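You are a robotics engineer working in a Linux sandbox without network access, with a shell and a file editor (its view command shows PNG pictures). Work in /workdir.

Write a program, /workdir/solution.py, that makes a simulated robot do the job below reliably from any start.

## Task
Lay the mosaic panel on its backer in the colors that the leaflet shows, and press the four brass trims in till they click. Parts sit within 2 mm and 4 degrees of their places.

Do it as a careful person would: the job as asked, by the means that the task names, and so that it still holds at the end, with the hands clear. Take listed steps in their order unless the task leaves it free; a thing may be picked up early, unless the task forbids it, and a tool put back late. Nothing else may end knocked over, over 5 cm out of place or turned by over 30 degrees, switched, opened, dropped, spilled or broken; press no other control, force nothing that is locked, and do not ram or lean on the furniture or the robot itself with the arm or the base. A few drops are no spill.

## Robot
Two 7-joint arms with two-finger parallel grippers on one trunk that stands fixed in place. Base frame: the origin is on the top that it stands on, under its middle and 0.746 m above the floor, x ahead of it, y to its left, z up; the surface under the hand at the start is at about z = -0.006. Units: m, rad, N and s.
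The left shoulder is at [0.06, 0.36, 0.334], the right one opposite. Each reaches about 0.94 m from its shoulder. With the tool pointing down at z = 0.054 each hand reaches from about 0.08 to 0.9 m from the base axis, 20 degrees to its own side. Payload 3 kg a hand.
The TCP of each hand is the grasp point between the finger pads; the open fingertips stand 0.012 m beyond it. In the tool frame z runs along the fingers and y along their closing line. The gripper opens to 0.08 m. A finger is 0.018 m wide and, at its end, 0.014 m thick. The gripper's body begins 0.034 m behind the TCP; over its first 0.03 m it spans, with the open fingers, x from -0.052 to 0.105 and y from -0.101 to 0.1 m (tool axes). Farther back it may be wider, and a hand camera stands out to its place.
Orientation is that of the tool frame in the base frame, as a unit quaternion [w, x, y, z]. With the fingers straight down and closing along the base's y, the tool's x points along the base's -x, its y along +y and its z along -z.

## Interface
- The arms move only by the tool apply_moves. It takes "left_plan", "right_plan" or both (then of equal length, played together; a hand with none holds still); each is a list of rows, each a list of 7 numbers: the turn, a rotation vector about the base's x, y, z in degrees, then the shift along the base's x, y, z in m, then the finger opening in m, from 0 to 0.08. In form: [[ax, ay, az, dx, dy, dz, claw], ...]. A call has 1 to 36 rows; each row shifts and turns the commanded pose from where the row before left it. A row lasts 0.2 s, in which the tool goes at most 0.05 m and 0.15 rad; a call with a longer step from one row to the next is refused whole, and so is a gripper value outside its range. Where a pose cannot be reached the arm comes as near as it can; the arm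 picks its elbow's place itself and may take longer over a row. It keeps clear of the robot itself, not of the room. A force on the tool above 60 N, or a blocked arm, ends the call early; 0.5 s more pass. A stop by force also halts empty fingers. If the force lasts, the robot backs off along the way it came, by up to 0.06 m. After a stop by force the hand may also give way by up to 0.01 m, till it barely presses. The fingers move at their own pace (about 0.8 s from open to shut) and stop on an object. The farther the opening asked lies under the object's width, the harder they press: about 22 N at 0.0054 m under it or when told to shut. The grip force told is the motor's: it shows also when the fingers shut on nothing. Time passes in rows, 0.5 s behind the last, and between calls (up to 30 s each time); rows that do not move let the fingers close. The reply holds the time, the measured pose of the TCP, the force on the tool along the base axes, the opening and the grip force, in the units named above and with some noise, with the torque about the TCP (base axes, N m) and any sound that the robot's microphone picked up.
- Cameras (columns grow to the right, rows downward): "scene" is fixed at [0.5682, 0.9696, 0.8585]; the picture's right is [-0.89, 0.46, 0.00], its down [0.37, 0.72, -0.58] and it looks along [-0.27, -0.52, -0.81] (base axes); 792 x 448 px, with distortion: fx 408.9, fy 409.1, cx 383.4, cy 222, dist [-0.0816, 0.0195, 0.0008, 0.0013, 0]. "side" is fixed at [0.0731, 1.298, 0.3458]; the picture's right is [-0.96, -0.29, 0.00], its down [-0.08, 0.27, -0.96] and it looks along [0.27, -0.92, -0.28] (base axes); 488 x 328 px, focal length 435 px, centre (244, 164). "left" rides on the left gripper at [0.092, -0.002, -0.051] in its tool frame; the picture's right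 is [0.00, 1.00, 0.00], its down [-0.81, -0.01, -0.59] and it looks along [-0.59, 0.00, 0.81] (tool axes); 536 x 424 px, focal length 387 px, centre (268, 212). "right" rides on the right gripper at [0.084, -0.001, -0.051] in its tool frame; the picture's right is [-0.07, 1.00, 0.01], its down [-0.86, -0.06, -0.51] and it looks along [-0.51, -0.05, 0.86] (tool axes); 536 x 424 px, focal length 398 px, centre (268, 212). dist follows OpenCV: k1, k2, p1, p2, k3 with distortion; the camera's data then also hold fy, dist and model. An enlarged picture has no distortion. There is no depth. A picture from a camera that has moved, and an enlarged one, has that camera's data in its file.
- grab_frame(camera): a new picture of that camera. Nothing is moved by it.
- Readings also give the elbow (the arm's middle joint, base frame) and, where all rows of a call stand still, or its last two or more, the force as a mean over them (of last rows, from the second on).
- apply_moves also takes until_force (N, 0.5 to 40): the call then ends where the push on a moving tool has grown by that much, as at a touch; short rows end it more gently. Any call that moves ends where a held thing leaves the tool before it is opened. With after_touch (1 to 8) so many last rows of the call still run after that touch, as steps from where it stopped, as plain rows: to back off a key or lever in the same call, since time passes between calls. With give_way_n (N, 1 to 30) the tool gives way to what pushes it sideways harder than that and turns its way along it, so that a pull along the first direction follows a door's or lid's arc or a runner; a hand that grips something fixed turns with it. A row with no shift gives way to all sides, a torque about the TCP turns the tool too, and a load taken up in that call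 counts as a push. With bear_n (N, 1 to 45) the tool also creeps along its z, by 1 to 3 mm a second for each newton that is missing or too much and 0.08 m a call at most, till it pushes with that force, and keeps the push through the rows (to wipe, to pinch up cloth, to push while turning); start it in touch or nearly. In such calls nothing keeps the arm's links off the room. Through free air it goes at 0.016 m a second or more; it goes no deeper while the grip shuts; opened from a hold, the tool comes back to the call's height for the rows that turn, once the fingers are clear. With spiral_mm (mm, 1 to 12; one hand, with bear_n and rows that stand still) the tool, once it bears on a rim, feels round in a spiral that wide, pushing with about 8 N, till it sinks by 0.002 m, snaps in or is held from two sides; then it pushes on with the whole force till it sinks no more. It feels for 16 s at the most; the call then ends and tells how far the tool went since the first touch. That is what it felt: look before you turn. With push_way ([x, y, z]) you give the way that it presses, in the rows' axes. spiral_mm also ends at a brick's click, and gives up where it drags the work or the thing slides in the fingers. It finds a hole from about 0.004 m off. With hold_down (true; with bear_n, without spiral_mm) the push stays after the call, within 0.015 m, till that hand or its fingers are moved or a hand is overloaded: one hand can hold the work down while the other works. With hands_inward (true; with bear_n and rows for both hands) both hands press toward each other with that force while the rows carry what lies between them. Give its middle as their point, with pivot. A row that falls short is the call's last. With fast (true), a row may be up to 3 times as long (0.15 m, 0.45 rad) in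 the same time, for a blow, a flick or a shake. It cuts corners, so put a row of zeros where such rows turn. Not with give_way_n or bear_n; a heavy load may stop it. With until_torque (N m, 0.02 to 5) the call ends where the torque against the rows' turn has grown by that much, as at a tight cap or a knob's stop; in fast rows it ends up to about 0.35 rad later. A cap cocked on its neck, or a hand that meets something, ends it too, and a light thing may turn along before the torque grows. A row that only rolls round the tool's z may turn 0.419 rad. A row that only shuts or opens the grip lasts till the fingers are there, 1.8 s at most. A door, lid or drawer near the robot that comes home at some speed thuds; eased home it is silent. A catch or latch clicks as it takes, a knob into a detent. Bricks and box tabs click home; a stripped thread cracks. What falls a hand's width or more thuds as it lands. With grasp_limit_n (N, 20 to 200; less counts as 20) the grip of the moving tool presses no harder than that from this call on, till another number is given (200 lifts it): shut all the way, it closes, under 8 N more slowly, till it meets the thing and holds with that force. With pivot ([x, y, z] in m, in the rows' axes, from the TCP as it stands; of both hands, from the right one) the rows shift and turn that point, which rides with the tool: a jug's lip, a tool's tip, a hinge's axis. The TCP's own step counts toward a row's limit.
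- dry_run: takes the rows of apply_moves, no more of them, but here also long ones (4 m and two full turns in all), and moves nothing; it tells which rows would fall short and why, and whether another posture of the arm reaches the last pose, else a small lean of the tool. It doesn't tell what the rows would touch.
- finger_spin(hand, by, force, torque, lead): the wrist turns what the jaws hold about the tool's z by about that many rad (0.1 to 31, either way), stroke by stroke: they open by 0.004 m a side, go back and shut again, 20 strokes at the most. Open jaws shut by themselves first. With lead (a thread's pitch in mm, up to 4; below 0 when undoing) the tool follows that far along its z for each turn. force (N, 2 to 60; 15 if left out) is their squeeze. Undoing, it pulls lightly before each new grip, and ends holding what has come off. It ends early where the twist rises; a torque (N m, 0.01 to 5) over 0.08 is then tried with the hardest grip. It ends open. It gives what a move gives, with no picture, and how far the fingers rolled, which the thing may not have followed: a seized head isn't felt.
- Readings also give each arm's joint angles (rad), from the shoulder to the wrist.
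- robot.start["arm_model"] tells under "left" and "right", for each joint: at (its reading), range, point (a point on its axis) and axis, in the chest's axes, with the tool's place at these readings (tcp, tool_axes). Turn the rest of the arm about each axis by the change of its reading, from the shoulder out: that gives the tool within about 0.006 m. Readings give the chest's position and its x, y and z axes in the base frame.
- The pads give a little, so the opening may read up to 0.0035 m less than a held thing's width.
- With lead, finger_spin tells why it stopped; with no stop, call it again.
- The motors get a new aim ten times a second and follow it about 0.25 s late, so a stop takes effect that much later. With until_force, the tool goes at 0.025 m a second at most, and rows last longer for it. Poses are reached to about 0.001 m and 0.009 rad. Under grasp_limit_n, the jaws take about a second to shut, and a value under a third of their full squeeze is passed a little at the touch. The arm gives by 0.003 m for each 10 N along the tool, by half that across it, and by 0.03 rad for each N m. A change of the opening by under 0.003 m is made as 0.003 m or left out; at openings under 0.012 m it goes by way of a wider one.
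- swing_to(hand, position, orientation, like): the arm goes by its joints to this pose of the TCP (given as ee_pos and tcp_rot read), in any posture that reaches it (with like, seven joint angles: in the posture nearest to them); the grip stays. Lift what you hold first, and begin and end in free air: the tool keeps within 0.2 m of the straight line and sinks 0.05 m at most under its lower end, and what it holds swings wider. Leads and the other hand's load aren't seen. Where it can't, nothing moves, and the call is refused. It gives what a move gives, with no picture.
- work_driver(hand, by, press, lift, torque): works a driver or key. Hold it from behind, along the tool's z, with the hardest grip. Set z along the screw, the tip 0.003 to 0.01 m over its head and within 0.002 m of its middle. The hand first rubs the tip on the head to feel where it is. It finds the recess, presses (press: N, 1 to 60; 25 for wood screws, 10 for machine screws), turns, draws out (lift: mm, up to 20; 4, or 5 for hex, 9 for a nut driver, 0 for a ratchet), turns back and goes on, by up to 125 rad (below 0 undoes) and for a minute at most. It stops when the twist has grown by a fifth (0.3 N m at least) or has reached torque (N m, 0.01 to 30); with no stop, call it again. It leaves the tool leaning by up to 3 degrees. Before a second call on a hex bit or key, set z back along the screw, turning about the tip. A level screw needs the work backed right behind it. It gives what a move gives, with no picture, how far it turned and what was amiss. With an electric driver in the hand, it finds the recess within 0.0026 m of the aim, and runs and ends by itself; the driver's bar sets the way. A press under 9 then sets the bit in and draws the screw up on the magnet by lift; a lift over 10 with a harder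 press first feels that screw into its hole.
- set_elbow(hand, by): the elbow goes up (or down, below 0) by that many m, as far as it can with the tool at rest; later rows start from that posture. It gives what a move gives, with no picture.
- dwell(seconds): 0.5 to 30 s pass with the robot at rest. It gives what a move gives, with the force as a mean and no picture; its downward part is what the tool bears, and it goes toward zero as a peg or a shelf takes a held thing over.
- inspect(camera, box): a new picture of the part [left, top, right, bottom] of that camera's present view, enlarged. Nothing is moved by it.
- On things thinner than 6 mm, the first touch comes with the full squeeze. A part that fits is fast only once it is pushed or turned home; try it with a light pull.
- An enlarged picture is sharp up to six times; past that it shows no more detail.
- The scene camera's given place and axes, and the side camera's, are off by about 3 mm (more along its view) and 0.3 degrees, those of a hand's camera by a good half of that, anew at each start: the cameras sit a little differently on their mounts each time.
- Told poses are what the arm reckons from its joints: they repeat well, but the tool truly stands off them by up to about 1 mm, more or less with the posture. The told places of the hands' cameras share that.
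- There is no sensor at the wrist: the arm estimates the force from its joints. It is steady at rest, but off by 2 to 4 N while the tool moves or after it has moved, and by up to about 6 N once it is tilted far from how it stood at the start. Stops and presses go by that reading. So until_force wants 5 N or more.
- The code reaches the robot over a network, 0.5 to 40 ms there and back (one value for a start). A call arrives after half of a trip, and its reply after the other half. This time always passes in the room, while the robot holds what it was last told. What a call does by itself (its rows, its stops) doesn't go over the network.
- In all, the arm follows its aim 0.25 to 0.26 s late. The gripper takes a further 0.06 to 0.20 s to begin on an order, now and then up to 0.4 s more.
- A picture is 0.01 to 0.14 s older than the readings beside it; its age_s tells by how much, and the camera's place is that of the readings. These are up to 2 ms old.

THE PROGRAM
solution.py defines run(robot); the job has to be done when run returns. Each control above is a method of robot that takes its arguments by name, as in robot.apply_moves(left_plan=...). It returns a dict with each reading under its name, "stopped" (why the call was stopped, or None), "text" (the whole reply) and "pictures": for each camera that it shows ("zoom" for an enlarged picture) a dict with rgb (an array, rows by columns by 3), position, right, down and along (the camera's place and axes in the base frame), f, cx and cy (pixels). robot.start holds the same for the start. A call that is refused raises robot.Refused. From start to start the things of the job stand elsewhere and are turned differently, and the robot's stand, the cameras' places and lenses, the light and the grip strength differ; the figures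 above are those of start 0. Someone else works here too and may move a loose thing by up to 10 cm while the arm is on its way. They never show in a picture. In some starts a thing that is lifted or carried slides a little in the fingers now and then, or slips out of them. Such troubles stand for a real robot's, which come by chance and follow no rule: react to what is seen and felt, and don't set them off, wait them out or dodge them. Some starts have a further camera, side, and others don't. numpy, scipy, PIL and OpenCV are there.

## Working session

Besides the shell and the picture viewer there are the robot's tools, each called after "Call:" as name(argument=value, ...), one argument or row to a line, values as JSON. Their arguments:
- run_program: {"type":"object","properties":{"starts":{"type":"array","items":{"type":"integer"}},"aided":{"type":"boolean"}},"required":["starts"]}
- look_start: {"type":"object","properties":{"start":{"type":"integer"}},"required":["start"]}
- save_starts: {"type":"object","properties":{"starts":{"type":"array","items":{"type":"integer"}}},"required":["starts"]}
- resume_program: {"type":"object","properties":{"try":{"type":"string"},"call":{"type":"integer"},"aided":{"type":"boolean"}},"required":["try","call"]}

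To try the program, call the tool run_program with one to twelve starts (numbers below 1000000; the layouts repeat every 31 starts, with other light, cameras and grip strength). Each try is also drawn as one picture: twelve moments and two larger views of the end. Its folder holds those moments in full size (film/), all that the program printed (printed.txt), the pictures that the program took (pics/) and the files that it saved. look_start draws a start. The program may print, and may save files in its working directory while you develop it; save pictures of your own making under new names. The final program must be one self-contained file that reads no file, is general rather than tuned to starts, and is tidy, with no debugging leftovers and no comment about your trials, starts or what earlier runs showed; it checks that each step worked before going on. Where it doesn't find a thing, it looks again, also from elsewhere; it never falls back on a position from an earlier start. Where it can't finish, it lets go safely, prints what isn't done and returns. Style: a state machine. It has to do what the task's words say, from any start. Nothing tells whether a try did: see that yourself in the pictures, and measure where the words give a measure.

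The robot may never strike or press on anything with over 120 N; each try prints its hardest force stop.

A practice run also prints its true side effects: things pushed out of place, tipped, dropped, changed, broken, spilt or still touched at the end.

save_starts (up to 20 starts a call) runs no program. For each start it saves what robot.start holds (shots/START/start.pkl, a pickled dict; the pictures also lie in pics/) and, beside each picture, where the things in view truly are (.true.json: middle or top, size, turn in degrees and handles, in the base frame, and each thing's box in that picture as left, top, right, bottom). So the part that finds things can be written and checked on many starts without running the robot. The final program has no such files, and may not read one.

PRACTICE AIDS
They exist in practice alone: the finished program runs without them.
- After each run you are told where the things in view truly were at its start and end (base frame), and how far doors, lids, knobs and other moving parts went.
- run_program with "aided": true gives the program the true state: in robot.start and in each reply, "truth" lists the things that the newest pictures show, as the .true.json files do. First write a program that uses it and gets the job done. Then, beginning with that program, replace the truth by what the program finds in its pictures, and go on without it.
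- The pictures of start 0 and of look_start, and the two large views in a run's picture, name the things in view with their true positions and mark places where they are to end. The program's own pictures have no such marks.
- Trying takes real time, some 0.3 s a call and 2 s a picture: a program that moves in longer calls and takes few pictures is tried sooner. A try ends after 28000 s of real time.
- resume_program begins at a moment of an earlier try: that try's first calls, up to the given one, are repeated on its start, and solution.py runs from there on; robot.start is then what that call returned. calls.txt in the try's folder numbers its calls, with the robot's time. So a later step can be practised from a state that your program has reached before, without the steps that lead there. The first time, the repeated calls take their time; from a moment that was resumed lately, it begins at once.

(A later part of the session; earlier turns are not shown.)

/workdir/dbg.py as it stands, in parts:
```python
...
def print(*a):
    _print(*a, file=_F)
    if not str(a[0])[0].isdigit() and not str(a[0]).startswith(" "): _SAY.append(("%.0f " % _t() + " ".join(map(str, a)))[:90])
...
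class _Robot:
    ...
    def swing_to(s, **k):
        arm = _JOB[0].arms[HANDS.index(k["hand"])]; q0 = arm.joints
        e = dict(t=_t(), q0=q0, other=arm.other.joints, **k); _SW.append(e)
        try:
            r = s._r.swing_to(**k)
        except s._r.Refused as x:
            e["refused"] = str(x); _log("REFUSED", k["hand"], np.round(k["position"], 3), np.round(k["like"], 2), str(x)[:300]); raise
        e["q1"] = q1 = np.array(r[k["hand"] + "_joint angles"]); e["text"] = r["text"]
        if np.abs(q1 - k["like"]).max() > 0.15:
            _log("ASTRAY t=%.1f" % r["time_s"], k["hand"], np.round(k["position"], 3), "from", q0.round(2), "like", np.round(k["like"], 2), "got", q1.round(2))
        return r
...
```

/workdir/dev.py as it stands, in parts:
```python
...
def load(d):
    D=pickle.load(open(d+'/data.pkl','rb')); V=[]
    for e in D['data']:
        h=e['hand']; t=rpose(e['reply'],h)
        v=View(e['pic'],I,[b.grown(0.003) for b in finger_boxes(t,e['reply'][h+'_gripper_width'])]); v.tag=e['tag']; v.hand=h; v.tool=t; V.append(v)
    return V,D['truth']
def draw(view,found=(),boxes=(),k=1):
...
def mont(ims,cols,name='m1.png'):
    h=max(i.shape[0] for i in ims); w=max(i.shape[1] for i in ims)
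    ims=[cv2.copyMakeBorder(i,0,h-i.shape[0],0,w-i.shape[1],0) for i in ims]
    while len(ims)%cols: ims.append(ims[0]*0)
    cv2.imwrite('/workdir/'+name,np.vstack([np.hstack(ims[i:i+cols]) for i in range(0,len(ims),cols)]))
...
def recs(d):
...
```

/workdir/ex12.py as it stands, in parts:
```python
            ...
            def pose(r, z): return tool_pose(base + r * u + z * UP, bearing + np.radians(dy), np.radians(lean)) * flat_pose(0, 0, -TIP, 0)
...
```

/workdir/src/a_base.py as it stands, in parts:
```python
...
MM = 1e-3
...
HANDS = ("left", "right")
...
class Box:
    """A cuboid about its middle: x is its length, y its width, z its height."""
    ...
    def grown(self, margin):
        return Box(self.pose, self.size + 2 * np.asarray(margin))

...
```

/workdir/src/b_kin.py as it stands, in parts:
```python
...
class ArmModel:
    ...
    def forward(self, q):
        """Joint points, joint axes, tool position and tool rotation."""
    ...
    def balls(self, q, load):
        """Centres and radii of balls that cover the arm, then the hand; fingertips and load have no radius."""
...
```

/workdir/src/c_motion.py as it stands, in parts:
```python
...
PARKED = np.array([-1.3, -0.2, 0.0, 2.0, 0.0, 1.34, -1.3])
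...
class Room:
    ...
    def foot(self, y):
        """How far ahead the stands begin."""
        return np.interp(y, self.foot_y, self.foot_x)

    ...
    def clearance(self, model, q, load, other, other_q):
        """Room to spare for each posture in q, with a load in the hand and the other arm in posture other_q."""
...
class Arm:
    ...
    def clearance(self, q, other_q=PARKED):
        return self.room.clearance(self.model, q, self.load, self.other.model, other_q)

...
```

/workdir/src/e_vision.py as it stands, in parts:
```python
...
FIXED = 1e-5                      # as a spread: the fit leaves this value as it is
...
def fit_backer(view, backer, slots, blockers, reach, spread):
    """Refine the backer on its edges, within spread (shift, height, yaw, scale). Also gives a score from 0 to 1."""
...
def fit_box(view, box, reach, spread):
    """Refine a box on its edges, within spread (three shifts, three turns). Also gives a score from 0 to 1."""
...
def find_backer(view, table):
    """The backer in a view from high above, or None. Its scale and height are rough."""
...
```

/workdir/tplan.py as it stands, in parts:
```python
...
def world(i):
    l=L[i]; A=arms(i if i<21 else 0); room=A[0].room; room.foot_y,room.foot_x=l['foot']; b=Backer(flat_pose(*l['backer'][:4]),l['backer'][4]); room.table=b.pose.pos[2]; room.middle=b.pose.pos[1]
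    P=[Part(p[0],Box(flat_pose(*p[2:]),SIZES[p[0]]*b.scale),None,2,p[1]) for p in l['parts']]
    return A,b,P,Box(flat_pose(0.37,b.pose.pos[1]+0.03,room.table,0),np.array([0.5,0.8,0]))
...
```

```bash
cd /workdir && cat > t31.py <<'E'
from dev import *
ims=[]
for d in ('027_start2','027_start3'):
    V=recs(d)
    k=0
    for v in V:
        if v.state=='find':
            b=find_backer(v,0.0)
            print(d,v.n,v.pose.pos, b and (b.pose.pos,np.degrees(b.pose.yaw),b.scale))
            if b and k<2: ims.append(draw(v,boxes=[b.box])); k+=1
mont(ims,2)
E
python t31.py
```

```text
027_start2 0 [0.3316 0.0854 0.4613] (array([ 0.3152, -0.116 , -0.    ]), np.float64(0.37537313027929853), np.float64(1.0382578351417546))
027_start2 11 [ 0.3146 -0.0849  0.4604] (array([0.3778, 0.1374, 0.    ]), np.float64(90.45034096709846), np.float64(1.0220560878396137))
027_start2 22 [0.2921 0.2137 0.4606] (array([0.3778, 0.1437, 0.    ]), np.float64(90.31460254724738), np.float64(0.992984537842228))
027_start2 33 [0.2998 0.0536 0.4608] (array([0.3801, 0.1387, 0.    ]), np.float64(90.28233868401243), np.float64(1.0071313051327562))
027_start2 44 [0.3243 0.1036 0.4609] (array([ 0.3166, -0.1148,  0.    ]), np.float64(0.28683601663594027), np.float64(1.038057479016402))
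027_start2 55 [ 0.2666 -0.1438  0.4606] None
027_start2 56 [ 0.2667 -0.2836  0.4611] None
027_start2 57 [ 0.2666 -0.0039  0.4607] None
027_start2 58 [0.2657 0.1364 0.4614] None
027_start2 59 [0.3102 0.3576 0.4615] None
027_start2 60 [ 0.2663 -0.4239  0.4608] None
027_start2 61 [ 0.2658 -0.5636  0.461 ] None
027_start2 62 [0.3103 0.4974 0.4609] (array([ 0.3591,  0.4168, -0.    ]), np.float64(-89.88076284407909), np.float64(0.9719874801072491))
027_start3 0 [0.3212 0.0414 0.4632] None
027_start3 1 [ 0.3216 -0.0989  0.4629] (array([ 0.3133, -0.0765,  0.    ]), np.float64(-4.881083272095495), np.float64(1.0983762425004349))
027_start3 12 [ 0.3245 -0.0271  0.4627] None
027_start3 13 [ 0.3246 -0.167   0.4624] (array([ 0.3293, -0.1732, -0.    ]), np.float64(-4.89346647646288), np.float64(0.8768153305876765))
027_start3 20 [ 0.2579 -0.1585  0.4625] None
027_start3 21 [ 0.2582 -0.2993  0.4629] None
027_start3 22 [ 0.2587 -0.019   0.4626] None
027_start3 23 [0.2583 0.1209 0.4629] None
027_start3 24 [0.2814 0.2792 0.4631] None
027_start3 25 [ 0.2579 -0.439   0.4629] None
027_start3 26 [ 0.2581 -0.5786  0.4626] None
027_start3 27 [0.2807 0.4195 0.4625] (array([0.4055, 0.4523, 0.    ]), np.float64(-94.86101479872562), np.float64(1.0618978575255724))
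027_start3 38 [0.3531 0.3929 0.4602] None
027_start3 39 [0.3525 0.2529 0.4607] None
027_start3 40 [0.3532 0.5332 0.4603] (array([0.4047, 0.4594, 0.    ]), np.float64(-94.85499635623444), np.float64(1.0553016247083162))
027_start3 51 [0.3144 0.378  0.4613] None
027_start3 52 [0.3136 0.2374 0.4612] None
027_start3 53 [0.3143 0.5172 0.4614] None
027_start3 54 [0.3144 0.6567 0.4609] None
027_start3 55 [0.3149 0.797  0.4612] None
027_start3 56 [0.3142 0.0981 0.4612] None
027_start3 57 [ 0.3143 -0.0426  0.4613] None
027_start3 58 [0.3146 0.9364 0.4618] None
027_start3 59 [ 0.2908 -0.1984  0.462 ] None
027_start3 60 [0.314  1.0774 0.4611] None
027_start3 61 [ 0.2913 -0.3384  0.4618] None
027_start3 62 [0.2993 0.4649 0.4613] (array([0.4044, 0.4595, 0.    ]), np.float64(-94.86487470141259), np.float64(1.0571338641777364))
```

View /workdir/m1.png

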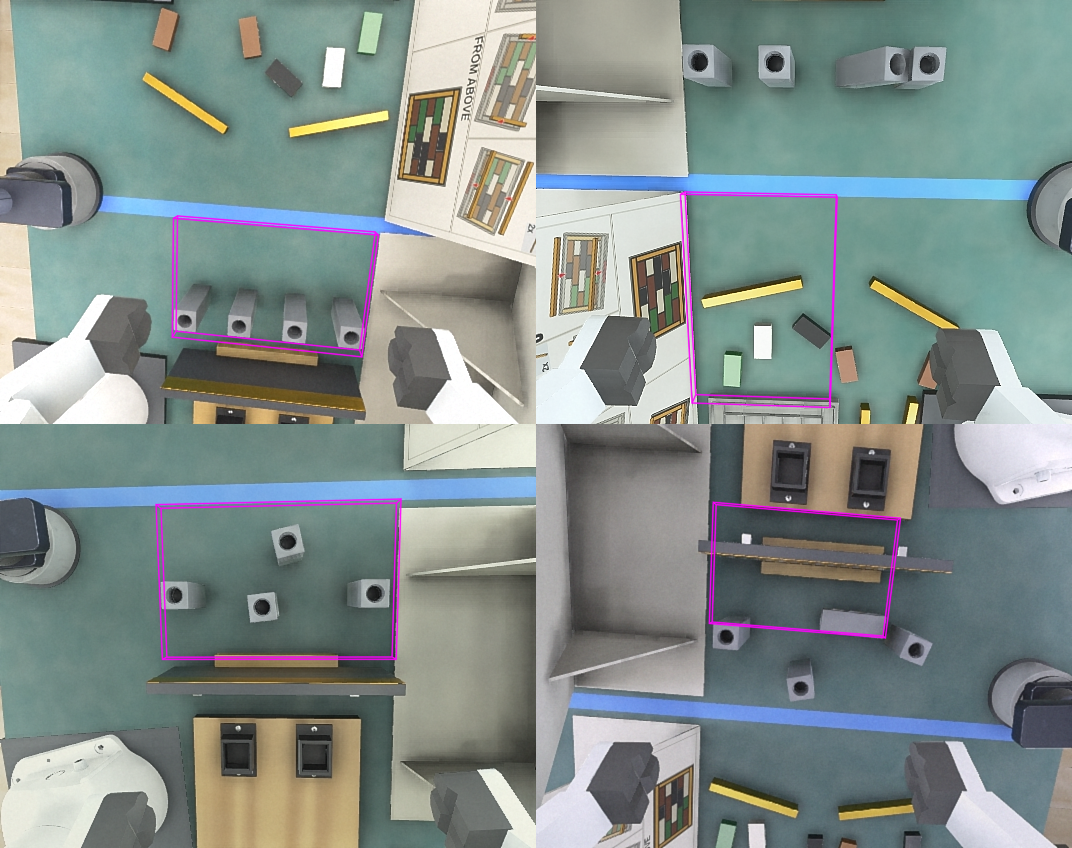

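```bash
cd /workdir && tail -75 runs/027_start5/log.txt | cut -c1-200 | head -60; cat > t32.py <<'E'
from dev import *
ims=[]
for d in ('027_start5','027_start1'):
    V=recs(d)
    P=[v for v in V if v.state=='place'][-1:]+[v for v in V if v.state=='drag'][-1:]
    for v in P: ims.append(draw(v,boxes=[v.backer.box]))
mont(ims,2)
E
python t32.py
```

```text
    #79 fit_backer 0.96 reach 1.6 d [-0.   0.1  0.5] -0.09 deg
    touch 22.5 over table, 6.1 over lowest
1038.4 latch
    touch 27.8 over table, 5.4 over lowest
    heard snap | stopped None
1043.6 CHOOSE left brass long trim of step 8 long trim [0.223 0.047] [0.062 0.001] lean 0 cost 0.5 cpu 0.2
1043.6 pick
    #80 fit_box 0.98 d [-0.1  1.  -0. ] [-0.   0.   0.5]
    touch 0.1 over table, 6.1 over lowest
    width -0.9
1058.2 place
    width -0.9
    #81 fit_box 0.73 d [-0.   0.2  0. ] [-0.   0.   0.1]
    #81 fit_backer 0.74 reach 1.6 d [ 0.4 -0.  -0. ] -0.03 deg
    touch 22.9 over table, 6.4 over lowest
1066.1 latch
    touch 27.8 over table, 5.4 over lowest
    heard snap | stopped None
1072.4 CHOOSE left drag None [0.356 0.039] [-0.015  0.   ] lean 0 cost 0.1 cpu 0.5
1072.4 drag
    #82 fit_backer 0.61 reach 4.0 d [ 0.6 -1.7  0. ] 0.17 deg
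    #82 fit_backer 0.60 reach 12.0 d [ 0.6 -1.7  0. ] 0.17 deg
drag: the backer is not where it was
1075.8 let_go
1080.4 survey
    #83 fit_backer 0.61 reach 4.0 d [ 0.6 -1.7  0. ] 0.16 deg
    #83 fit_backer 0.61 reach 12.0 d [ 0.6 -1.7  0. ] 0.16 deg
1082.3 find
    #84 fit_backer 0.95 reach 6.0 d [-0. -2. -0.] -1.26 deg
    #84 fit_backer 0.93 reach 6.0 d [-2.2  0.  -0. ] 1.26 deg
1087.8 survey
    #85 fit_backer 0.32 reach 4.0 d [-1.6 -1.2  0. ] 0.36 deg
    #85 fit_backer 0.50 reach 12.0 d [ 9.5 -0.3 -0. ] 0.03 deg
1091.5 find
    #86 fit_backer 0.94 reach 6.0 d [-0.2 -1.7 -0. ] 1.32 deg
    #86 fit_backer 0.84 reach 6.0 d [-0.6  5.2 -0. ] -1.33 deg
    #86 fit_backer 0.62 reach 6.0 d [ 0.4  1.7 -0. ] 1.33 deg
    #86 fit_backer 0.93 reach 6.0 d [-1.  2. -0.] -1.13 deg
1093.8 survey
    #87 fit_backer 0.25 reach 4.0 d [ 1.5 -0.2  0. ] -0.33 deg
    #87 fit_backer 0.55 reach 12.0 d [ 9.9 -4.  -0. ] -0.08 deg
1097.8 find
    #88 fit_backer 0.89 reach 6.0 d [-0.1  4.1 -0. ] -1.33 deg
    #88 fit_backer 0.94 reach 6.0 d [-0.4  0.8 -0. ] -1.19 deg
1100.2 survey
    #89 fit_backer 0.23 reach 4.0 d [ 0.3 -0.8 -0. ] 0.03 deg
    #89 fit_backer 0.57 reach 12.0 d [ 9.5 -4.3  0. ] -0.01 deg
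1104.1 find
    #90 fit_backer 0.93 reach 6.0 d [ 0.4 -0.  -0. ] 1.27 deg
1106.2 survey
    #91 fit_backer 0.30 reach 4.0 d [-1.1 -1.9 -0. ] 0.35 deg
    #91 fit_backer 0.60 reach 12.0 d [ 9.5 -3.   0. ] 0.03 deg
1110.2 find
    #92 fit_backer 0.51 reach 6.0 d [-1.3  1.5  0. ] 1.31 deg
1112.4 survey
    #93 fit_backer 0.40 reach 4.0 d [-1.1 -1.8 -0. ] -1.06 deg
    #93 fit_backer 0.59 reach 12.0 d [-6.6 -4.9  0. ] 0.00 deg
1116.2 find
    #94 fit_backer 0.95 reach 6.0 d [-0.5 -2.2 -0. ] 1.26 deg
    #94 fit_backer 0.70 reach 6.0 d [ 3.3 -0.8  0. ] -1.18 deg
```

View /workdir/m1.png

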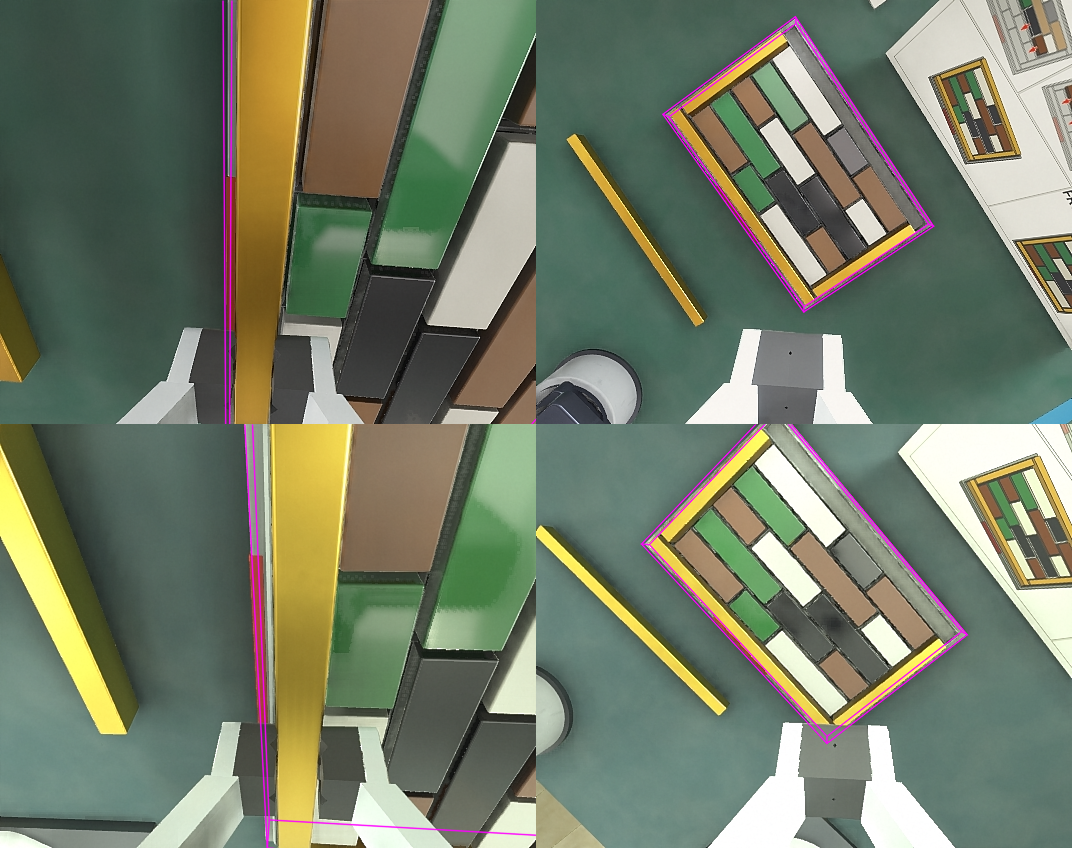

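```bash
cd /workdir && sed -n '/110.9 survey/,/376.4 survey/p' runs/027_start4/log.txt | grep -v ASTRAY | cut -c1-200; echo; grep -B14 -A1 "stands proud" runs/027_start0/log.txt | cut -c1-200; echo;  grep -B7 "not held" runs/027_start5/log.txt runs/027_start2/log.txt -h| cut -c1-200; echo; grep -B10 "has shifted" runs/027_start3/log.txt | cut -c1-200
```

```text
 110.9 survey
    #16 fit_backer 0.87 reach 4.0 d [-0.1  0.1  0. ] -0.05 deg
    parts 19 of 19, cpu 7.7
 153.3 CHOOSE right brown medium tile of step 2 medium tile [0.231 0.149] [ 0.19  -0.323] lean 0 cost 1.0 cpu 0.2
 153.3 pick
    #23 fit_box 0.93 d [ 1.4 -0.5  0. ] [-0.  -0.  -0.6]
    touch 0.0 over table, 6.0 over lowest
    width -1.4
 178.7 place
    width -1.4
    #24 fit_box 0.93 d [ 0. -0.  0.] [-0. -0.  0.]
    #24 fit_backer 0.88 reach 1.6 d [ 0.6 -0.4  0.3] 0.01 deg
    touch 16.8 over table, 4.8 over lowest
 188.3 seat
    touch 21.0 over table, 3.9 over lowest
 193.2 CHOOSE right carry long tile [0.339 0.137] [-0.109 -0.005] lean 0 cost 0.4 cpu 2.1
 193.2 pick
    #25 fit_box 0.88 d [ 1.2 -0.7  0. ] [-0.  -0.   0.1]
    touch 0.0 over table, 6.0 over lowest
    width -0.8
 207.8 put
    heard None | stopped stopped in row 1 (right hand): the held thing left the tool; the commanded pose is now the
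    touch 22.9 over table, 27.1 over lowest
put: the part did not come down on the table
 210.1 let_go
 214.1 survey
    #26 fit_backer 0.85 reach 4.0 d [-0.8  0.2  0. ] 0.03 deg
    parts 18 of 18, cpu 8.0
 245.8 CHOOSE left white long tile of step 2 long tile [0.382 0.115] [ 0.043 -0.153] lean 0 cost 0.5 cpu 0.2
 245.8 pick
    #33 fit_box 0.96 d [ 1.1 -0.3  0. ] [-0.   0.  -1.5]
    touch -0.3 over table, 5.7 over lowest
    width -1.1
 258.6 place
    heard None | stopped stopped (left hand): the held thing left the tool; the commanded pose is now the measured 
place: stopped (left hand): the held thing left the tool; the commanded pose is now the measured one
 261.1 let_go
 264.4 survey
    #34 fit_backer 0.92 reach 4.0 d [ 0.2  0.5 -0. ] -0.06 deg
    parts 17 of 18, cpu 16.1
 342.0 CHOOSE right white long tile of step 2 long tile [0.228 0.134] [ 0.198 -0.171] lean 0 cost 0.7 cpu 0.2
 342.0 pick
    #48 fit_box 0.89 d [1.3 1.6 0. ] [-0.  -0.  -0.1]
    touch -0.1 over table, 5.9 over lowest
    width -1.1
 357.3 place
    width -1.1
    #49 fit_box 0.88 d [0.4 0.2 0.2] [ 0.  -0.6  0.1]
    #49 fit_backer 0.85 reach 1.6 d [ 0.5 -0.3 -0. ] 0.09 deg
    touch 27.4 over table, 15.1 over lowest
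place: the long tile does not go down into its place
 364.7 let_go
    touch 6.1 over table, 6.2 over lowest
 376.4 survey

    width -0.8
 408.3 put
    touch 1.4 over table, 6.3 over lowest
 415.0 CHOOSE right white short tile of step 3 short tile [0.33  0.155] [0.049 0.123] lean 0 cost 0.7 cpu 0.1
 415.0 pick
    #42 fit_box 0.93 d [0.1 0.1 0. ] [-0.  -0.  -1.4]
    touch -0.2 over table, 5.8 over lowest
    width -1.0
 426.9 place
    width -1.0
    #43 fit_box 0.60 d [ 0.3 -0.4 -0. ] [ 0.  -0.   0.1]
    #43 fit_backer 0.69 reach 1.6 d [-0.1 -1.   1.9] 0.09 deg
    touch 20.4 over table, 8.9 over lowest
 436.8 seat
seat: the white short tile of step 3 stands proud
 438.0 let_go

    touch 21.4 over table, 9.0 over lowest
 293.8 seat
    touch 21.2 over table, 4.4 over lowest
 298.3 CHOOSE left green medium tile of step 3 medium tile [0.287 0.424] [ 0.102 -0.314] lean 0 cost 2.8 cpu 0.1
 298.3 pick
    #33 fit_box 0.96 d [-0.8 -0.5  0. ] [0.  0.  0.3]
    touch 0.1 over table, 6.1 over lowest
pick: the medium tile is not held as it should be
--
    bear 30 [4.1, -2.4, 33.7] : [[1.0, 0.0, 0.0004], [0.0, 1.0, 0.0005], [-0.0004, -0.0005, 1.0]]
    #83 fit_backer 0.91 reach 4.0 d [-1.7 -2.3 -0. ] -0.04 deg
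 458.9 CHOOSE left white long tile of step 2 long tile [0.293 0.641] [ 0.097 -0.14 ] lean 0 cost 0.6 cpu 0.1
 458.9 pick
    #84 fit_box 0.96 d [1.9 1.6 0. ] [-0.  -0.  -0.3]
    touch 0.5 over table, 6.5 over lowest
    heard None | stopped stopped in row 2 (left hand): the held thing left the tool; the commanded pose is now the 
pick: the long tile is not held as it should be

    #106 fit_box 0.59 d [ 1.4  0.1 -0. ] [-0.  -0.  -0.1]
 810.8 CHOOSE right brown short tile of step 5 short tile [0.258 0.26 ] [0.079 0.109] lean 0 cost 1.4 cpu 0.2
 810.8 pick
    #107 fit_box 0.57 d [-0.   0.3 -0. ] [-0.  -0.  -0.1]
    touch 0.3 over table, 6.3 over lowest
    width -1.4
 819.5 place
    width -1.4
    #108 fit_box 0.36 d [1.  0.6 0.1] [-0.   0.   0.1]
    #108 fit_backer 0.70 reach 1.6 d [-1.7 -1.8 -1. ] 0.26 deg
place: the short tile has shifted in the fingers
```

```bash
cd /workdir && head -c 600 runs/027_start4/calls.txt; awk '{ if ($2+0>195 && $2+0<212 || $2+0>250 && $2+0<262 || $2+0>552 && $2+0<564) print }' runs/027_start4/calls.txt | cut -c1-150 | head -50
```

```text
1 0.9 s apply_moves
2 2.2 s apply_moves
3 4.9 s swing_to
4 7.5 s swing_to
5 10.0 s swing_to
6 12.0 s swing_to
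7 15.4 s swing_to
8 18.1 s swing_to
9 18.8 s apply_moves
10 18.8 s grab_frame
11 22.1 s swing_to
12 22.8 s apply_moves
13 22.8 s grab_frame
14 24.4 s swing_to
15 25.1 s apply_moves
16 25.1 s grab_frame
17 26.8 s swing_to
18 27.5 s apply_moves
19 27.5 s grab_frame
20 30.9 s swing_to
21 34.2 s swing_to
22 37.1 s swing_to
23 39.3 s swing_to
24 40.0 s apply_moves
25 40.0 s grab_frame
26 41.5 s swing_to
27 42.2 s apply_moves
28 42.2 s grab_frame
29 48.0 s swing_to
30 48.8 s apply_moves
31 4123 196.4 s apply_moves
124 199.2 s swing_to
125 200.6 s apply_moves
126 200.6 s grab_frame
127 201.8 s swing_to
128 205.1 s apply_moves
129 205.8 s apply_moves
130 206.9 s apply_moves
131 207.8 s apply_moves
132 208.6 s swing_to
133 209.8 s swing_to
134 210.1 s apply_moves
135 211.6 s apply_moves
164 251.0 s swing_to
165 251.7 s apply_moves
166 251.7 s grab_frame
167 252.9 s swing_to
168 256.1 s apply_moves
169 256.8 s apply_moves
170 257.7 s apply_moves
171 258.6 s apply_moves
172 259.5 s swing_to
173 261.1 s swing_to
383 552.7 s apply_moves
384 552.7 s grab_frame
385 553.8 s swing_to
386 557.0 s apply_moves
387 557.8 s apply_moves
388 558.5 s apply_moves
389 559.4 s apply_moves
390 560.3 s apply_moves
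391 561.2 s swing_to
392 562.7 s swing_to
393 563.4 s apply_moves
```

```bash
cd /workdir && cat > t32.py <<'E'
from dev import *
ims=[]
for d,ns in (('027_start0',[43,44]),('027_start3',[107,108]),('027_start4',[34,49])):
    V=recs(d)
    for n in ns:
        v=V[n]
        ims.append(draw(v,boxes=[]))
mont(ims,2)
E
python t32.py
```

```text
(no output)
```

View /workdir/m1.png

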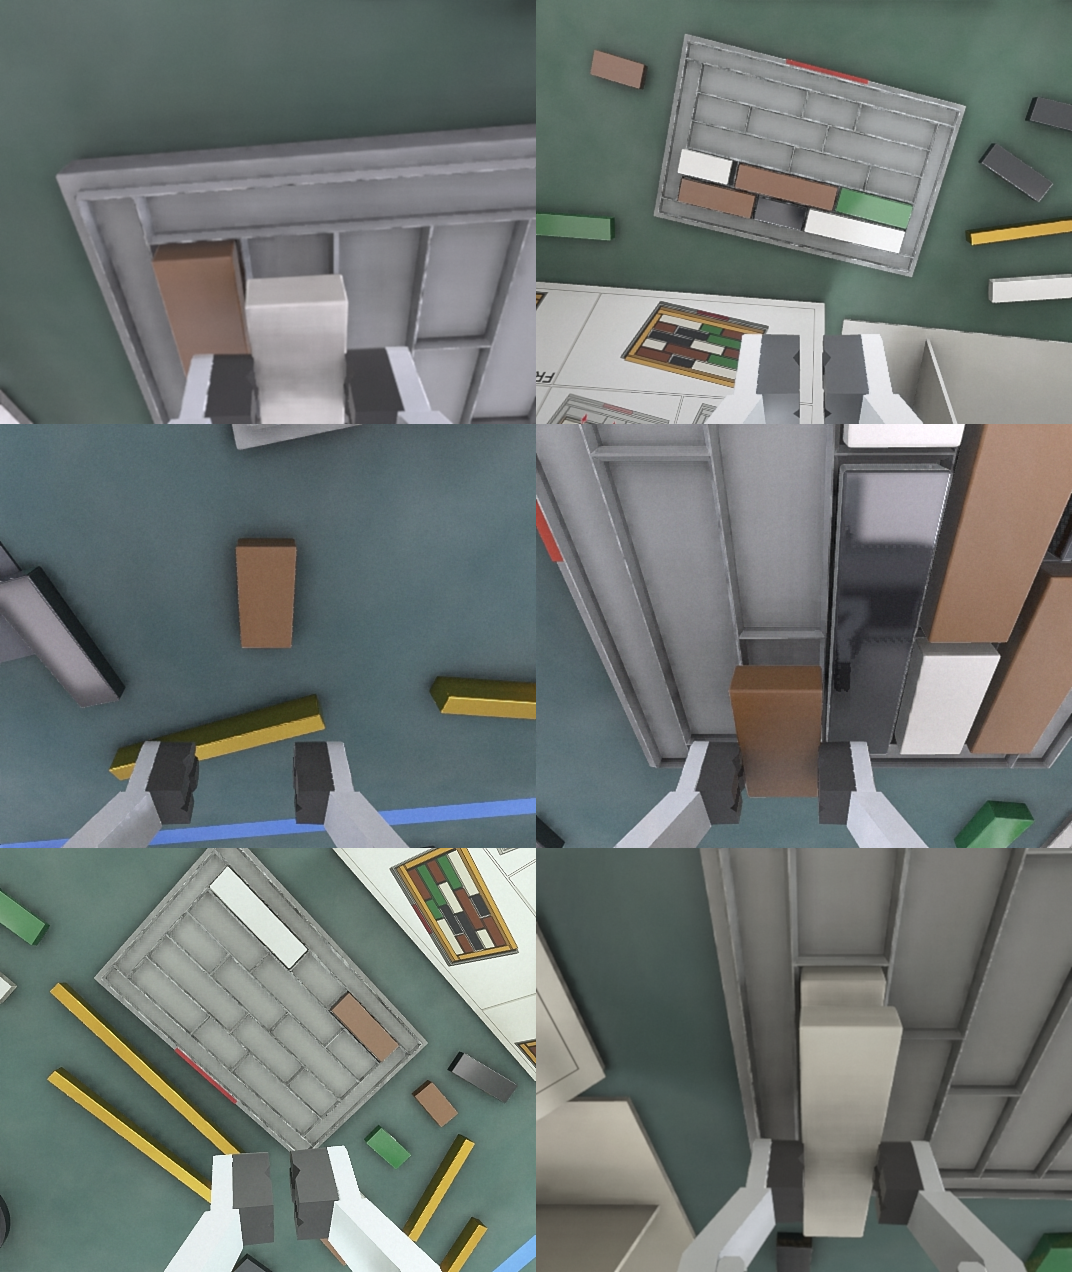

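```bash
cd /workdir && cat > t33.py <<'E'
from dev import *
import json
for d in sys.argv[1:]:
    V=recs(d)
    print(d)
    for h in HANDS:
        G=[v for v in V if v.state=='gauge' and v.hand==h]
        P=[v for v in V if v.state=='place' and v.hand==h]
        rows=[]
        for v in P:
            tb=[t for t in v.truth if 'backer' in t['name']]
            tb=tb[0] if tb else None
            h0=Box(v.tool*v.load.pose,v.load.size)
            held,hs=fit_box(v,h0,6*MM,(5*MM,3*MM,2*MM,.003,.01,.01))
            b,s=fit_backer(v,v.backer,v.slots,[held.grown(MM)],1.6*MM,(1.5*MM,2*MM,.005,FIXED))
            e=v.tool.rot.T@(b.pose.pos-np.array(tb['middle'])) if tb else np.zeros(3)
            rows.append([hs,s,*(v.tool.rot.T@(held.pose.pos-h0.pose.pos)/MM),(b.pose.pos-v.backer.pose.pos)[2]/MM,*e[:2]/MM])
        if rows: print('  ',h,len(G),len(P),'mean',np.mean(rows,0).round(2),'sd',np.std(rows,0).round(2))
E
python - <<'E'
import pickle
R=pickle.load(open('/workdir/runs/027_start5/rec.pkl','rb'))
print(R[30]['truth'][0] if isinstance(R[30]['truth'],list) else R[30]['truth'])
E
python t33.py 027_start0 027_start1 027_start3 027_start4 027_start5
python - <<'E'
import json,glob
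for i in range(21):
    for f in glob.glob(f'/workdir/shots/{i}/pics/*scene*.true.json'):
        T=json.load(open(f)); T=T if isinstance(T,list) else T['things']
        for t in T:
            if 'backer' in t['name']: print(i,t['middle'][:2],end='; ')
E
```

```text
{'name': 'ribbed backer', 'centre': [0.355, 0.038, 0.005], 'size': [0.26, 0.169, 0.015], 'yaw': -96.0, 'tilt': 0, 'foot_top_z': [-0.003, 0.013]}
027_start0Traceback (most recent call last):
  File "/workdir/t33.py", line 16, in <module>
    e=v.tool.rot.T@(b.pose.pos-np.array(tb['middle'])) if tb else np.zeros(3)
                                        ~~^^^^^^^^^^
KeyError: 'middle'
Traceback (most recent call last):
  File "<stdin>", line 6, in <module>
KeyError: 'middle'
```

```bash
cd /workdir && sed -i "s/'middle'/'centre'/" t33.py; python t33.py 027_start0 027_start1 027_start3 027_start4 027_start5
python - <<'E'
import json,glob
for i in range(21):
    for f in glob.glob(f'/workdir/shots/{i}/pics/*scene*.true.json'):
        T=json.load(open(f)); T=T if isinstance(T,list) else T['things']
        for t in T:
            if 'backer' in t['name']: print(i,t['centre'][:2],end='; ')
E
```

```text
027_start0
   left 5 5 mean [ 0.77  0.92  0.17 -0.09 -0.72  0.31 -0.11 -0.07] sd [0.08 0.01 0.38 0.12 0.54 0.02 0.15 0.06]
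   right 3 1 mean [ 0.72  0.68  0.36 -0.91 -0.66  2.03  1.16 -0.03] sd [0. 0. 0. 0. 0. 0. 0. 0.]
027_start1
   left 5 9 mean [ 0.92  0.89  0.18 -0.04 -0.31  0.36  0.2  -0.15] sd [0.07 0.09 0.44 0.11 0.37 0.24 0.55 0.34]
   right 5 9 mean [ 0.74  0.91 -0.1  -0.15  0.29  0.15 -0.17 -0.18] sd [0.06 0.07 0.37 0.21 0.47 0.43 0.2  0.18]
027_start3
   left 15 10 mean [ 0.72  0.92 -0.36  0.03 -0.38  0.12 -0.13  0.18] sd [0.01 0.02 0.5  0.15 0.47 0.13 0.19 0.65]
   right 6 1 mean [ 0.42  0.88 -1.21 -0.43  2.48 -1.64 -2.05 -2.3 ] sd [0. 0. 0. 0. 0. 0. 0. 0.]
027_start4
   right 5 4 mean [ 0.9   0.81  0.11  0.05 -0.29 -0.   -0.98 -0.17] sd [0.03 0.08 0.66 0.08 0.89 0.18 0.19 0.06]
027_start5
   left 5 13 mean [ 0.82  0.9  -0.26  0.02  0.05  0.11 -0.02 -0.45] sd [0.1  0.06 0.43 0.16 0.31 0.37 0.27 0.18]
   right 5 5 mean [ 0.93  0.81  0.76  0.02 -0.24  0.42 -1.05 -0.22] sd [0.01 0.13 0.58 0.19 0.28 0.78 1.16 0.46]
0 [0.407, 0.365]; 1 [0.355, -0.121]; 2 [0.361, 0.415]; 3 [0.405, 0.46]; 4 [0.372, -0.099]; 5 [0.375, 0.04]; 6 [0.369, -0.094]; 7 [0.37, -0.079]; 8 [0.404, 0.4]; 9 [0.355, -0.058]; 10 [0.348, -0.124]; 11 [0.377, -0.051]; 12 [0.395, 0.396]; 13 [0.35, 0.116]; 14 [0.4, 0.397]; 15 [0.376, -0.034]; 16 [0.379, -0.037]; 17 [0.373, -0.022]; 18 [0.385, -0.044]; 19 [0.393, -0.099]; 20 [0.381, -0.061]; 
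```

```bash
cd /workdir && cat tplan.py mock.py; grep -B12 -A8 "place: there is no free" runs/027_start1/log.txt | cut -c1-230 | head -40; grep -B5 "pick: there is no free" runs/027_start[15]/log.txt -h | cut -c1-230
```

```text
from dev import *
L=pickle.load(open('lay.pkl','rb'))
for f in sorted(glob.glob('runs/*/lay.pkl')): L[int(f.split('start')[1].split('/')[0])%31]=pickle.load(open(f,'rb'))
def world(i):
    l=L[i]; A=arms(i if i<21 else 0); room=A[0].room; room.foot_y,room.foot_x=l['foot']; b=Backer(flat_pose(*l['backer'][:4]),l['backer'][4]); room.table=b.pose.pos[2]; room.middle=b.pose.pos[1]
    P=[Part(p[0],Box(flat_pose(*p[2:]),SIZES[p[0]]*b.scale),None,2,p[1]) for p in l['parts']]
    return A,b,P,Box(flat_pose(0.37,b.pose.pos[1]+0.03,room.table,0),np.array([0.5,0.8,0]))
def sim(A,b,P,bench,verbose=True):
    S=make_slots(ROWS0); b0=b; n=0; T=time.time()
    for k in range(70):
        o=[s for s in S if not s.filled]
        if not o: break
        t=time.time()
        try: m=Planner(A,b,P,bench).next_move([s for s in o if s.step==o[0].step])
        except Setback as e: print('  FAIL',[str(s) for s in o if s.step==o[0].step],e,'%.1fs'%(time.time()-t)); break
        box=m.part.box if m.part else b.box
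        if not m.slot:
            n+=1
            if verbose: print('  step',o[0].step,m.arm.name,'drag' if m.drags else 'carry',m.part and (m.part.colour+' '+m.part.kind),box.pose.pos[:2].round(3),(m.goal.pose.pos-box.pose.pos)[:2].round(3),'lean %.0f along %.3f cost %.1f %.1fs'%(np.degrees(m.grip.tilt),m.grip.to_world(TIP*UP)[0],m.cost,time.time()-t))
        if m.slot: m.slot.filled=True; P.remove(m.part)
        elif m.part: m.part.box=m.goal
        else: b=Backer(b.pose.shifted(m.goal.pose.pos-box.pose.pos),b.scale)
    print('  extra',n,'left',len(o),'%.0fs'%(time.time()-T))
if __name__=='__main__':
  for i in (map(int,sys.argv[1:]) if sys.argv[1:] else sorted(L)):
    w=world(i); print(i,w[1].pose.pos,'gap %.3f'%w[0][0].room.stand_gap(w[1].box),len(w[2])); sim(*w)
from dev import *
class Mock:
    class Refused(Exception): pass
    def __init__(s,i):
        s.start=Stub(i).start; s.r=dict(s.start); s.m={a.name:a.model for a in arms(i)}
    def put(s,h,q):
        p=s.m[h].pose_at(q); x,y,z,w=Rotation.from_matrix(p.rot).as_quat(); s.r=dict(s.r)
        s.r.update({h+'_joint angles':q,h+'_ee_pos':p.pos,h+'_tcp_rot':[w,x,y,z],'stopped':None}); return s.r
    def swing_to(s,hand,like,**k): return s.put(hand,np.array(like))
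    def apply_moves(s,**k):
        h='left' if 'left_plan' in k else 'right'; q=np.array(s.r[h+'_joint angles'])
        for r in k[h+'_plan']:
            p=s.m[h].pose_at(q); g=p.pos+r[3:6]; g[2]=max(g[2],0.01); q=s.m[h].solve(g,turn(np.radians(r[:3]))@p.rot,q)[0][0]
        return s.put(h,q)
    def grab_frame(s,camera,**k): return dict(pictures={camera:s.start['pictures'][camera],'zoom':s.start['pictures'][camera]})
    inspect=grab_frame
if __name__=='__main__':
    exec(open(sys.argv[1]).read()); import os; os.chdir('/tmp'); run(Mock(int(sys.argv[2])))
    width -0.9
    #67 fit_box 0.96 d [0.  0.1 0.2] [-0.   0.2 -0. ]
    #67 fit_backer 0.72 reach 1.6 d [ 0.1 -0.   0.1] -0.01 deg
    touch 21.7 over table, 8.9 over lowest
 862.6 seat
    touch 21.5 over table, 3.8 over lowest
 867.1 CHOOSE right brass short trim of step 7 short trim [ 0.285 -0.451] [0.044 0.449] lean 0 cost 3.5 cpu 0.1
 867.1 pick
    #68 fit_box 0.98 d [ 0.5 -0.3 -0. ] [0.  0.  1.5]
    touch 0.1 over table, 6.1 over lowest
    width -1.0
 901.3 place
place: there is no free way for the arm
 901.3 let_go
    touch 11.5 over table, 6.1 over lowest
 913.6 survey
 913.6 find
    #69 fit_backer 0.33 reach 6.0 d [-0.9 -3.   0. ] -0.40 deg
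    #69 fit_backer 0.34 reach 6.0 d [-0.5 -0.5 -0. ] 0.28 deg
    #69 fit_backer 0.32 reach 6.0 d [-5.6 -0.2 -0. ] 0.54 deg
    #69 fit_backer 0.36 reach 6.0 d [-2.1  1.8 -0. ] -0.32 deg
--
find: the backer is nowhere to be seen
 957.4 let_go
 962.2 survey
    #72 fit_backer 0.91 reach 4.0 d [-0.1 -0.9 -0. ] 0.11 deg
    ASTRAY t=987.1 right [ 0.585 -0.418  0.414] from [ 1.14  0.25  0.01  1.59 -0.18  1.7  -0.4 ] like [-0.08  0.02  0.    1.8  -0.09  1.52 -0.85] got [ 0.1   0.02 -0.18  1.8  -0.08  1.52 -0.86]
    parts 4 of 4, cpu 4.5
 995.6 CHOOSE right brass short trim of step 7 short trim [ 0.284 -0.45 ] [0.044 0.447] lean 0 cost 3.5 cpu 0.2
 995.6 pick
    #79 fit_box 0.97 d [ 1.5 -1.1 -0. ] [-0.   0.  -0.9]
    touch 0.4 over table, 6.4 over lowest
    width -1.0
1019.4 place
place: there is no free way for the arm
1019.4 let_go
    ASTRAY t=1024.9 right [ 0.284 -0.451  0.039] from [-1.01  0.27  0.83  2.74  2.41 -0.3   0.22] like [-0.6   0.31  0.44  2.73  2.36 -0.19  0.3 ] got [-0.66  0.3   0.53  2.76  2.22 -0.19  0.46]
    touch 12.1 over table, 6.2 over lowest
1031.6 survey
    #80 fit_backer 0.96 reach 4.0 d [0.3 0.  0. ] -0.05 deg
 427.7 put
    REFUSED right [ 0.365 -0.319  0.067] [-0.59  0.05  0.64  2.98 -0.27  0.12 -1.27] it found no way there; nothing moved
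    touch 2.2 over table, 6.2 over lowest
 440.6 CHOOSE left white short tile of step 3 short tile [ 0.35  -0.311] [-0.006  0.098] lean 0 cost 1.4 cpu 0.1
 440.6 pick
pick: there is no free way for the arm
--
    width -1.0
 799.5 put
    touch 5.1 over table, 6.2 over lowest
 807.2 CHOOSE right green short tile of step 6 short tile [ 0.37  -0.249] [-0.064  0.306] lean 0 cost 0.9 cpu 0.1
 807.2 pick
pick: there is no free way for the arm
```

```bash
cd /workdir && cat > t34.py <<'E'
from tplan import *
A,b,P,bench=world(1)
S=pickle.load(open('runs/027_start1/sw.pkl','rb'))
for e in S:
    if 438<e['t']<460 or 866<e['t']<925: print('%.1f'%e['t'],e['hand'],e['q0'].round(2),np.round(e['like'],2),np.round(e['position'],3),'refused' in e, A[HANDS.index(e['hand'])].clearance(np.array([e['q0'],e['like']]),e['other']))
A,b,P,bench=world(5)
S=pickle.load(open('runs/027_start5/sw.pkl','rb'))
for e in S:
    if 805<e['t']<825: print('%.1f'%e['t'],e['hand'],e['q0'].round(2),np.round(e['like'],2),np.round(e['position'],3),'refused' in e, A[HANDS.index(e['hand'])].clearance(np.array([e['q0'],e['like']]),e['other']))
E
python t34.py
```

```text
441.8 right [-0.49  0.09  0.5   3.   -0.53  0.08 -0.99] [ 1.14 -0.72 -0.2   2.96 -0.72  0.87  0.06] [ 0.281 -0.13   0.255] False [0.016  0.0579]
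446.5 right [ 1.1  -0.72 -0.16  2.96 -0.69  0.86  0.04] [ 2.76 -1.53 -0.9   2.93 -0.9   1.66  1.11] [ 0.011 -0.118  0.278] False [0.0591 0.0142]
449.8 right [ 2.67 -1.42 -0.85  2.94 -0.84  1.56  1.04] [ 0.69 -0.81 -0.42  2.47 -0.42  1.45 -0.13] [ 0.398 -0.345  0.429] False [0.0205 0.1096]
453.8 right [ 0.67 -0.8  -0.41  2.47 -0.41  1.45 -0.14] [-1.3  -0.2   0.    2.    0.    1.34 -1.3 ] [ 0.193 -0.841  0.447] False [0.1096 0.1957]
868.9 left [ 1.17  0.52  0.04  2.09 -0.04  0.53 -0.38] [ 0.16 -0.79  0.2   2.78  0.16  1.15 -0.57] [0.346 0.247 0.323] False [0.0789 0.109 ]
874.4 left [ 0.18 -0.79  0.18  2.78  0.14  1.14 -0.56] [-0.56 -0.5   0.09  2.39  0.07  1.24 -0.93] [0.423 0.533 0.4  ] False [0.1086 0.1191]
876.5 left [-0.57 -0.5   0.1   2.39  0.08  1.24 -0.93] [-1.3  -0.2   0.    2.    0.    1.34 -1.3 ] [0.194 0.841 0.447] False [0.119  0.2201]
878.5 right [-1.24 -0.2  -0.06  2.   -0.01  1.34 -1.29] [-0.1  -0.6  -0.51  2.8  -0.36  0.91 -0.88] [ 0.346 -0.549  0.255] False [0.1959 0.028 ]
881.1 right [-0.11 -0.61 -0.5   2.8  -0.35  0.91 -0.88] [ 0.57 -0.45 -0.6   3.   -0.79  0.95 -0.42] [ 0.308 -0.395  0.144] False [0.0289 0.0355]
883.6 right [ 0.53 -0.44 -0.56  3.   -0.77  0.94 -0.42] [ 0.25 -1.02 -0.94  2.79 -1.08  1.33 -1.09] [ 0.287 -0.615  0.265] False [0.0358 0.0511]
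886.0 right [ 0.27 -1.05 -0.96  2.79 -1.09  1.36 -1.08] [-0.04 -1.6  -1.33  2.58 -1.38  1.73 -1.76] [ 0.081 -0.754  0.213] False [0.05   0.0505]
887.7 right [-0.07 -1.49 -1.34  2.58 -1.33  1.63 -1.78] [-0.02 -0.59 -1.21  2.58 -1.93  0.57 -1.75] [ 0.251 -0.831  0.294] False [0.0507 0.0831]
889.9 right [-0.02 -0.59 -1.2   2.58 -1.93  0.57 -1.75] [ 0.04  0.31 -1.08  2.57 -2.54 -0.49 -1.73] [ 0.244 -0.582  0.11 ] False [0.0831 0.0654]
892.1 right [ 0.03  0.3  -1.07  2.57 -2.55 -0.49 -1.72] [-0.32  0.33 -0.31  2.73 -2.32 -0.14 -1.72] [ 0.284 -0.451  0.027] False [0.0654 0.0246]
905.1 right [ 0.15  0.26 -0.73  2.73 -2.46 -0.28 -1.52] [-0.18  0.31 -0.44  2.73 -2.36 -0.18 -1.65] [ 0.284 -0.451  0.039] False [0.0172 0.0203]
918.5 right [ 0.31  0.25 -0.88  2.73 -2.5  -0.31 -1.47] [ 0.09  0.29 -0.99  2.54 -2.61 -0.5  -1.64] [ 0.275 -0.562  0.114] False [0.0148 0.0179]
809.3 left [ 1.3   0.74 -0.19  1.78 -0.32  0.49  1.34] [ 1.07  0.26  0.04  1.99 -0.01  0.9   1.01] [ 0.329 -0.176  0.237] False [0.05   0.0882]
813.2 left [ 1.1   0.26  0.01  1.99 -0.01  0.9   1.  ] [ 0.39 -0.19 -0.01  2.09 -0.01  1.24  0.34] [0.524 0.179 0.408] False [0.0885 0.0882]
815.1 left [ 0.39 -0.2  -0.02  2.1  -0.01  1.24  0.34] [-0.32 -0.65 -0.04  2.19 -0.02  1.59 -0.33] [0.382 0.485 0.52 ] False [0.088  0.1765]
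817.1 left [-0.3  -0.65 -0.05  2.19 -0.03  1.59 -0.32] [-1.3  -0.2   0.    2.    0.    1.34 -1.3 ] [0.194 0.841 0.446] False [0.1791 0.2199]
824.3 left [-1.25 -0.2  -0.05  2.   -0.01  1.34 -1.29] [-1.18 -0.27 -0.06  2.06 -0.02  1.35 -1.23] [0.212 0.812 0.451] False [0.2195 0.1989]
```

```bash
cd /workdir && cat > t35.py <<'E'
from tplan import *
A,b,P,bench=world(1)
a=A[1]
def setq(a,q): a.reply=dict(a.reply); a.reply[a.name+'_joint angles']=np.array(q)
setq(A[0],PARKED)
def prof(a,s,g):
    q=np.linspace(s,g,15); _,_,pos,rot=a.model.forward(q)
    c,r=a.model.balls(q,None)
    gaps = np.linalg.norm(c[:, 17:, None] - c[:, None, :6], axis=3) - r[17:, None] - r[:6]
    for k in range(15): print(pos[k].round(3),'%.2f'%rot[k,2,2],'%.3f'%a.clearance(q[k])[0],'self %.3f'%gaps[k].min())
print(a.room.foot(np.arange(-.7,.5,.1)), a.model.low,a.model.high)
prof(a,[-0.49,0.09,0.5,3.0,-0.53,0.08,-0.99],PARKED)
print()
prof(a,[ 0.31,0.25,-0.88,2.73,-2.5,-0.31,-1.47],[0.93,0.33,0,2.55,0,0.26,-2.17])
E
python t35.py
```

```text
[0.4187 0.4216 0.435  0.4411 0.4479 0.4573 0.4647 0.4923 0.5006 0.5086 0.516  0.5218] [-2.8623 -1.7279 -2.8623  0.1047 -2.8623 -0.576  -3.6477] [2.8623 1.7279 2.8623 3.0369 2.8623 3.1241 2.0769]
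[ 0.348 -0.31   0.057] -1.00 0.015 self 0.027
[ 0.381 -0.355  0.069] -1.00 -0.010 self 0.054
[ 0.406 -0.403  0.084] -1.00 -0.040 self 0.082
[ 0.424 -0.454  0.103] -0.99 -0.062 self 0.109
[ 0.434 -0.506  0.124] -0.99 -0.077 self 0.137
[ 0.435 -0.557  0.149] -0.98 -0.082 self 0.164
[ 0.43  -0.607  0.176] -0.98 -0.076 self 0.191
[ 0.417 -0.654  0.206] -0.98 -0.057 self 0.218
[ 0.397 -0.697  0.237] -0.98 -0.031 self 0.244
[ 0.372 -0.735  0.269] -0.99 0.002 self 0.270
[ 0.342 -0.768  0.303] -0.99 0.040 self 0.296
[ 0.309 -0.796  0.338] -0.99 0.076 self 0.311
[ 0.272 -0.817  0.374] -1.00 0.113 self 0.323
[ 0.233 -0.832  0.41 ] -1.00 0.153 self 0.336
[ 0.193 -0.841  0.447] -1.00 0.196 self 0.348

[ 0.281 -0.451  0.075] -1.00 0.016 self 0.086
[ 0.319 -0.424  0.07 ] -1.00 -0.004 self 0.084
[ 0.354 -0.395  0.067] -0.99 -0.021 self 0.085
[ 0.384 -0.363  0.065] -0.99 -0.034 self 0.089
[ 0.409 -0.33   0.064] -0.98 -0.044 self 0.095
[ 0.429 -0.296  0.063] -0.97 -0.050 self 0.105
[ 0.443 -0.261  0.063] -0.97 -0.059 self 0.117
[ 0.451 -0.226  0.063] -0.97 -0.064 self 0.132
[ 0.452 -0.19   0.063] -0.97 -0.063 self 0.149
[ 0.447 -0.155  0.062] -0.97 -0.058 self 0.168
[ 0.436 -0.121  0.06 ] -0.98 -0.047 self 0.184
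[ 0.418 -0.089  0.058] -0.98 -0.030 self 0.198
[ 0.394 -0.057  0.056] -0.99 -0.006 self 0.214
[ 0.364 -0.028  0.053] -1.00 0.041 self 0.226
[ 0.328 -0.001  0.05 ] -1.00 0.068 self 0.238
```

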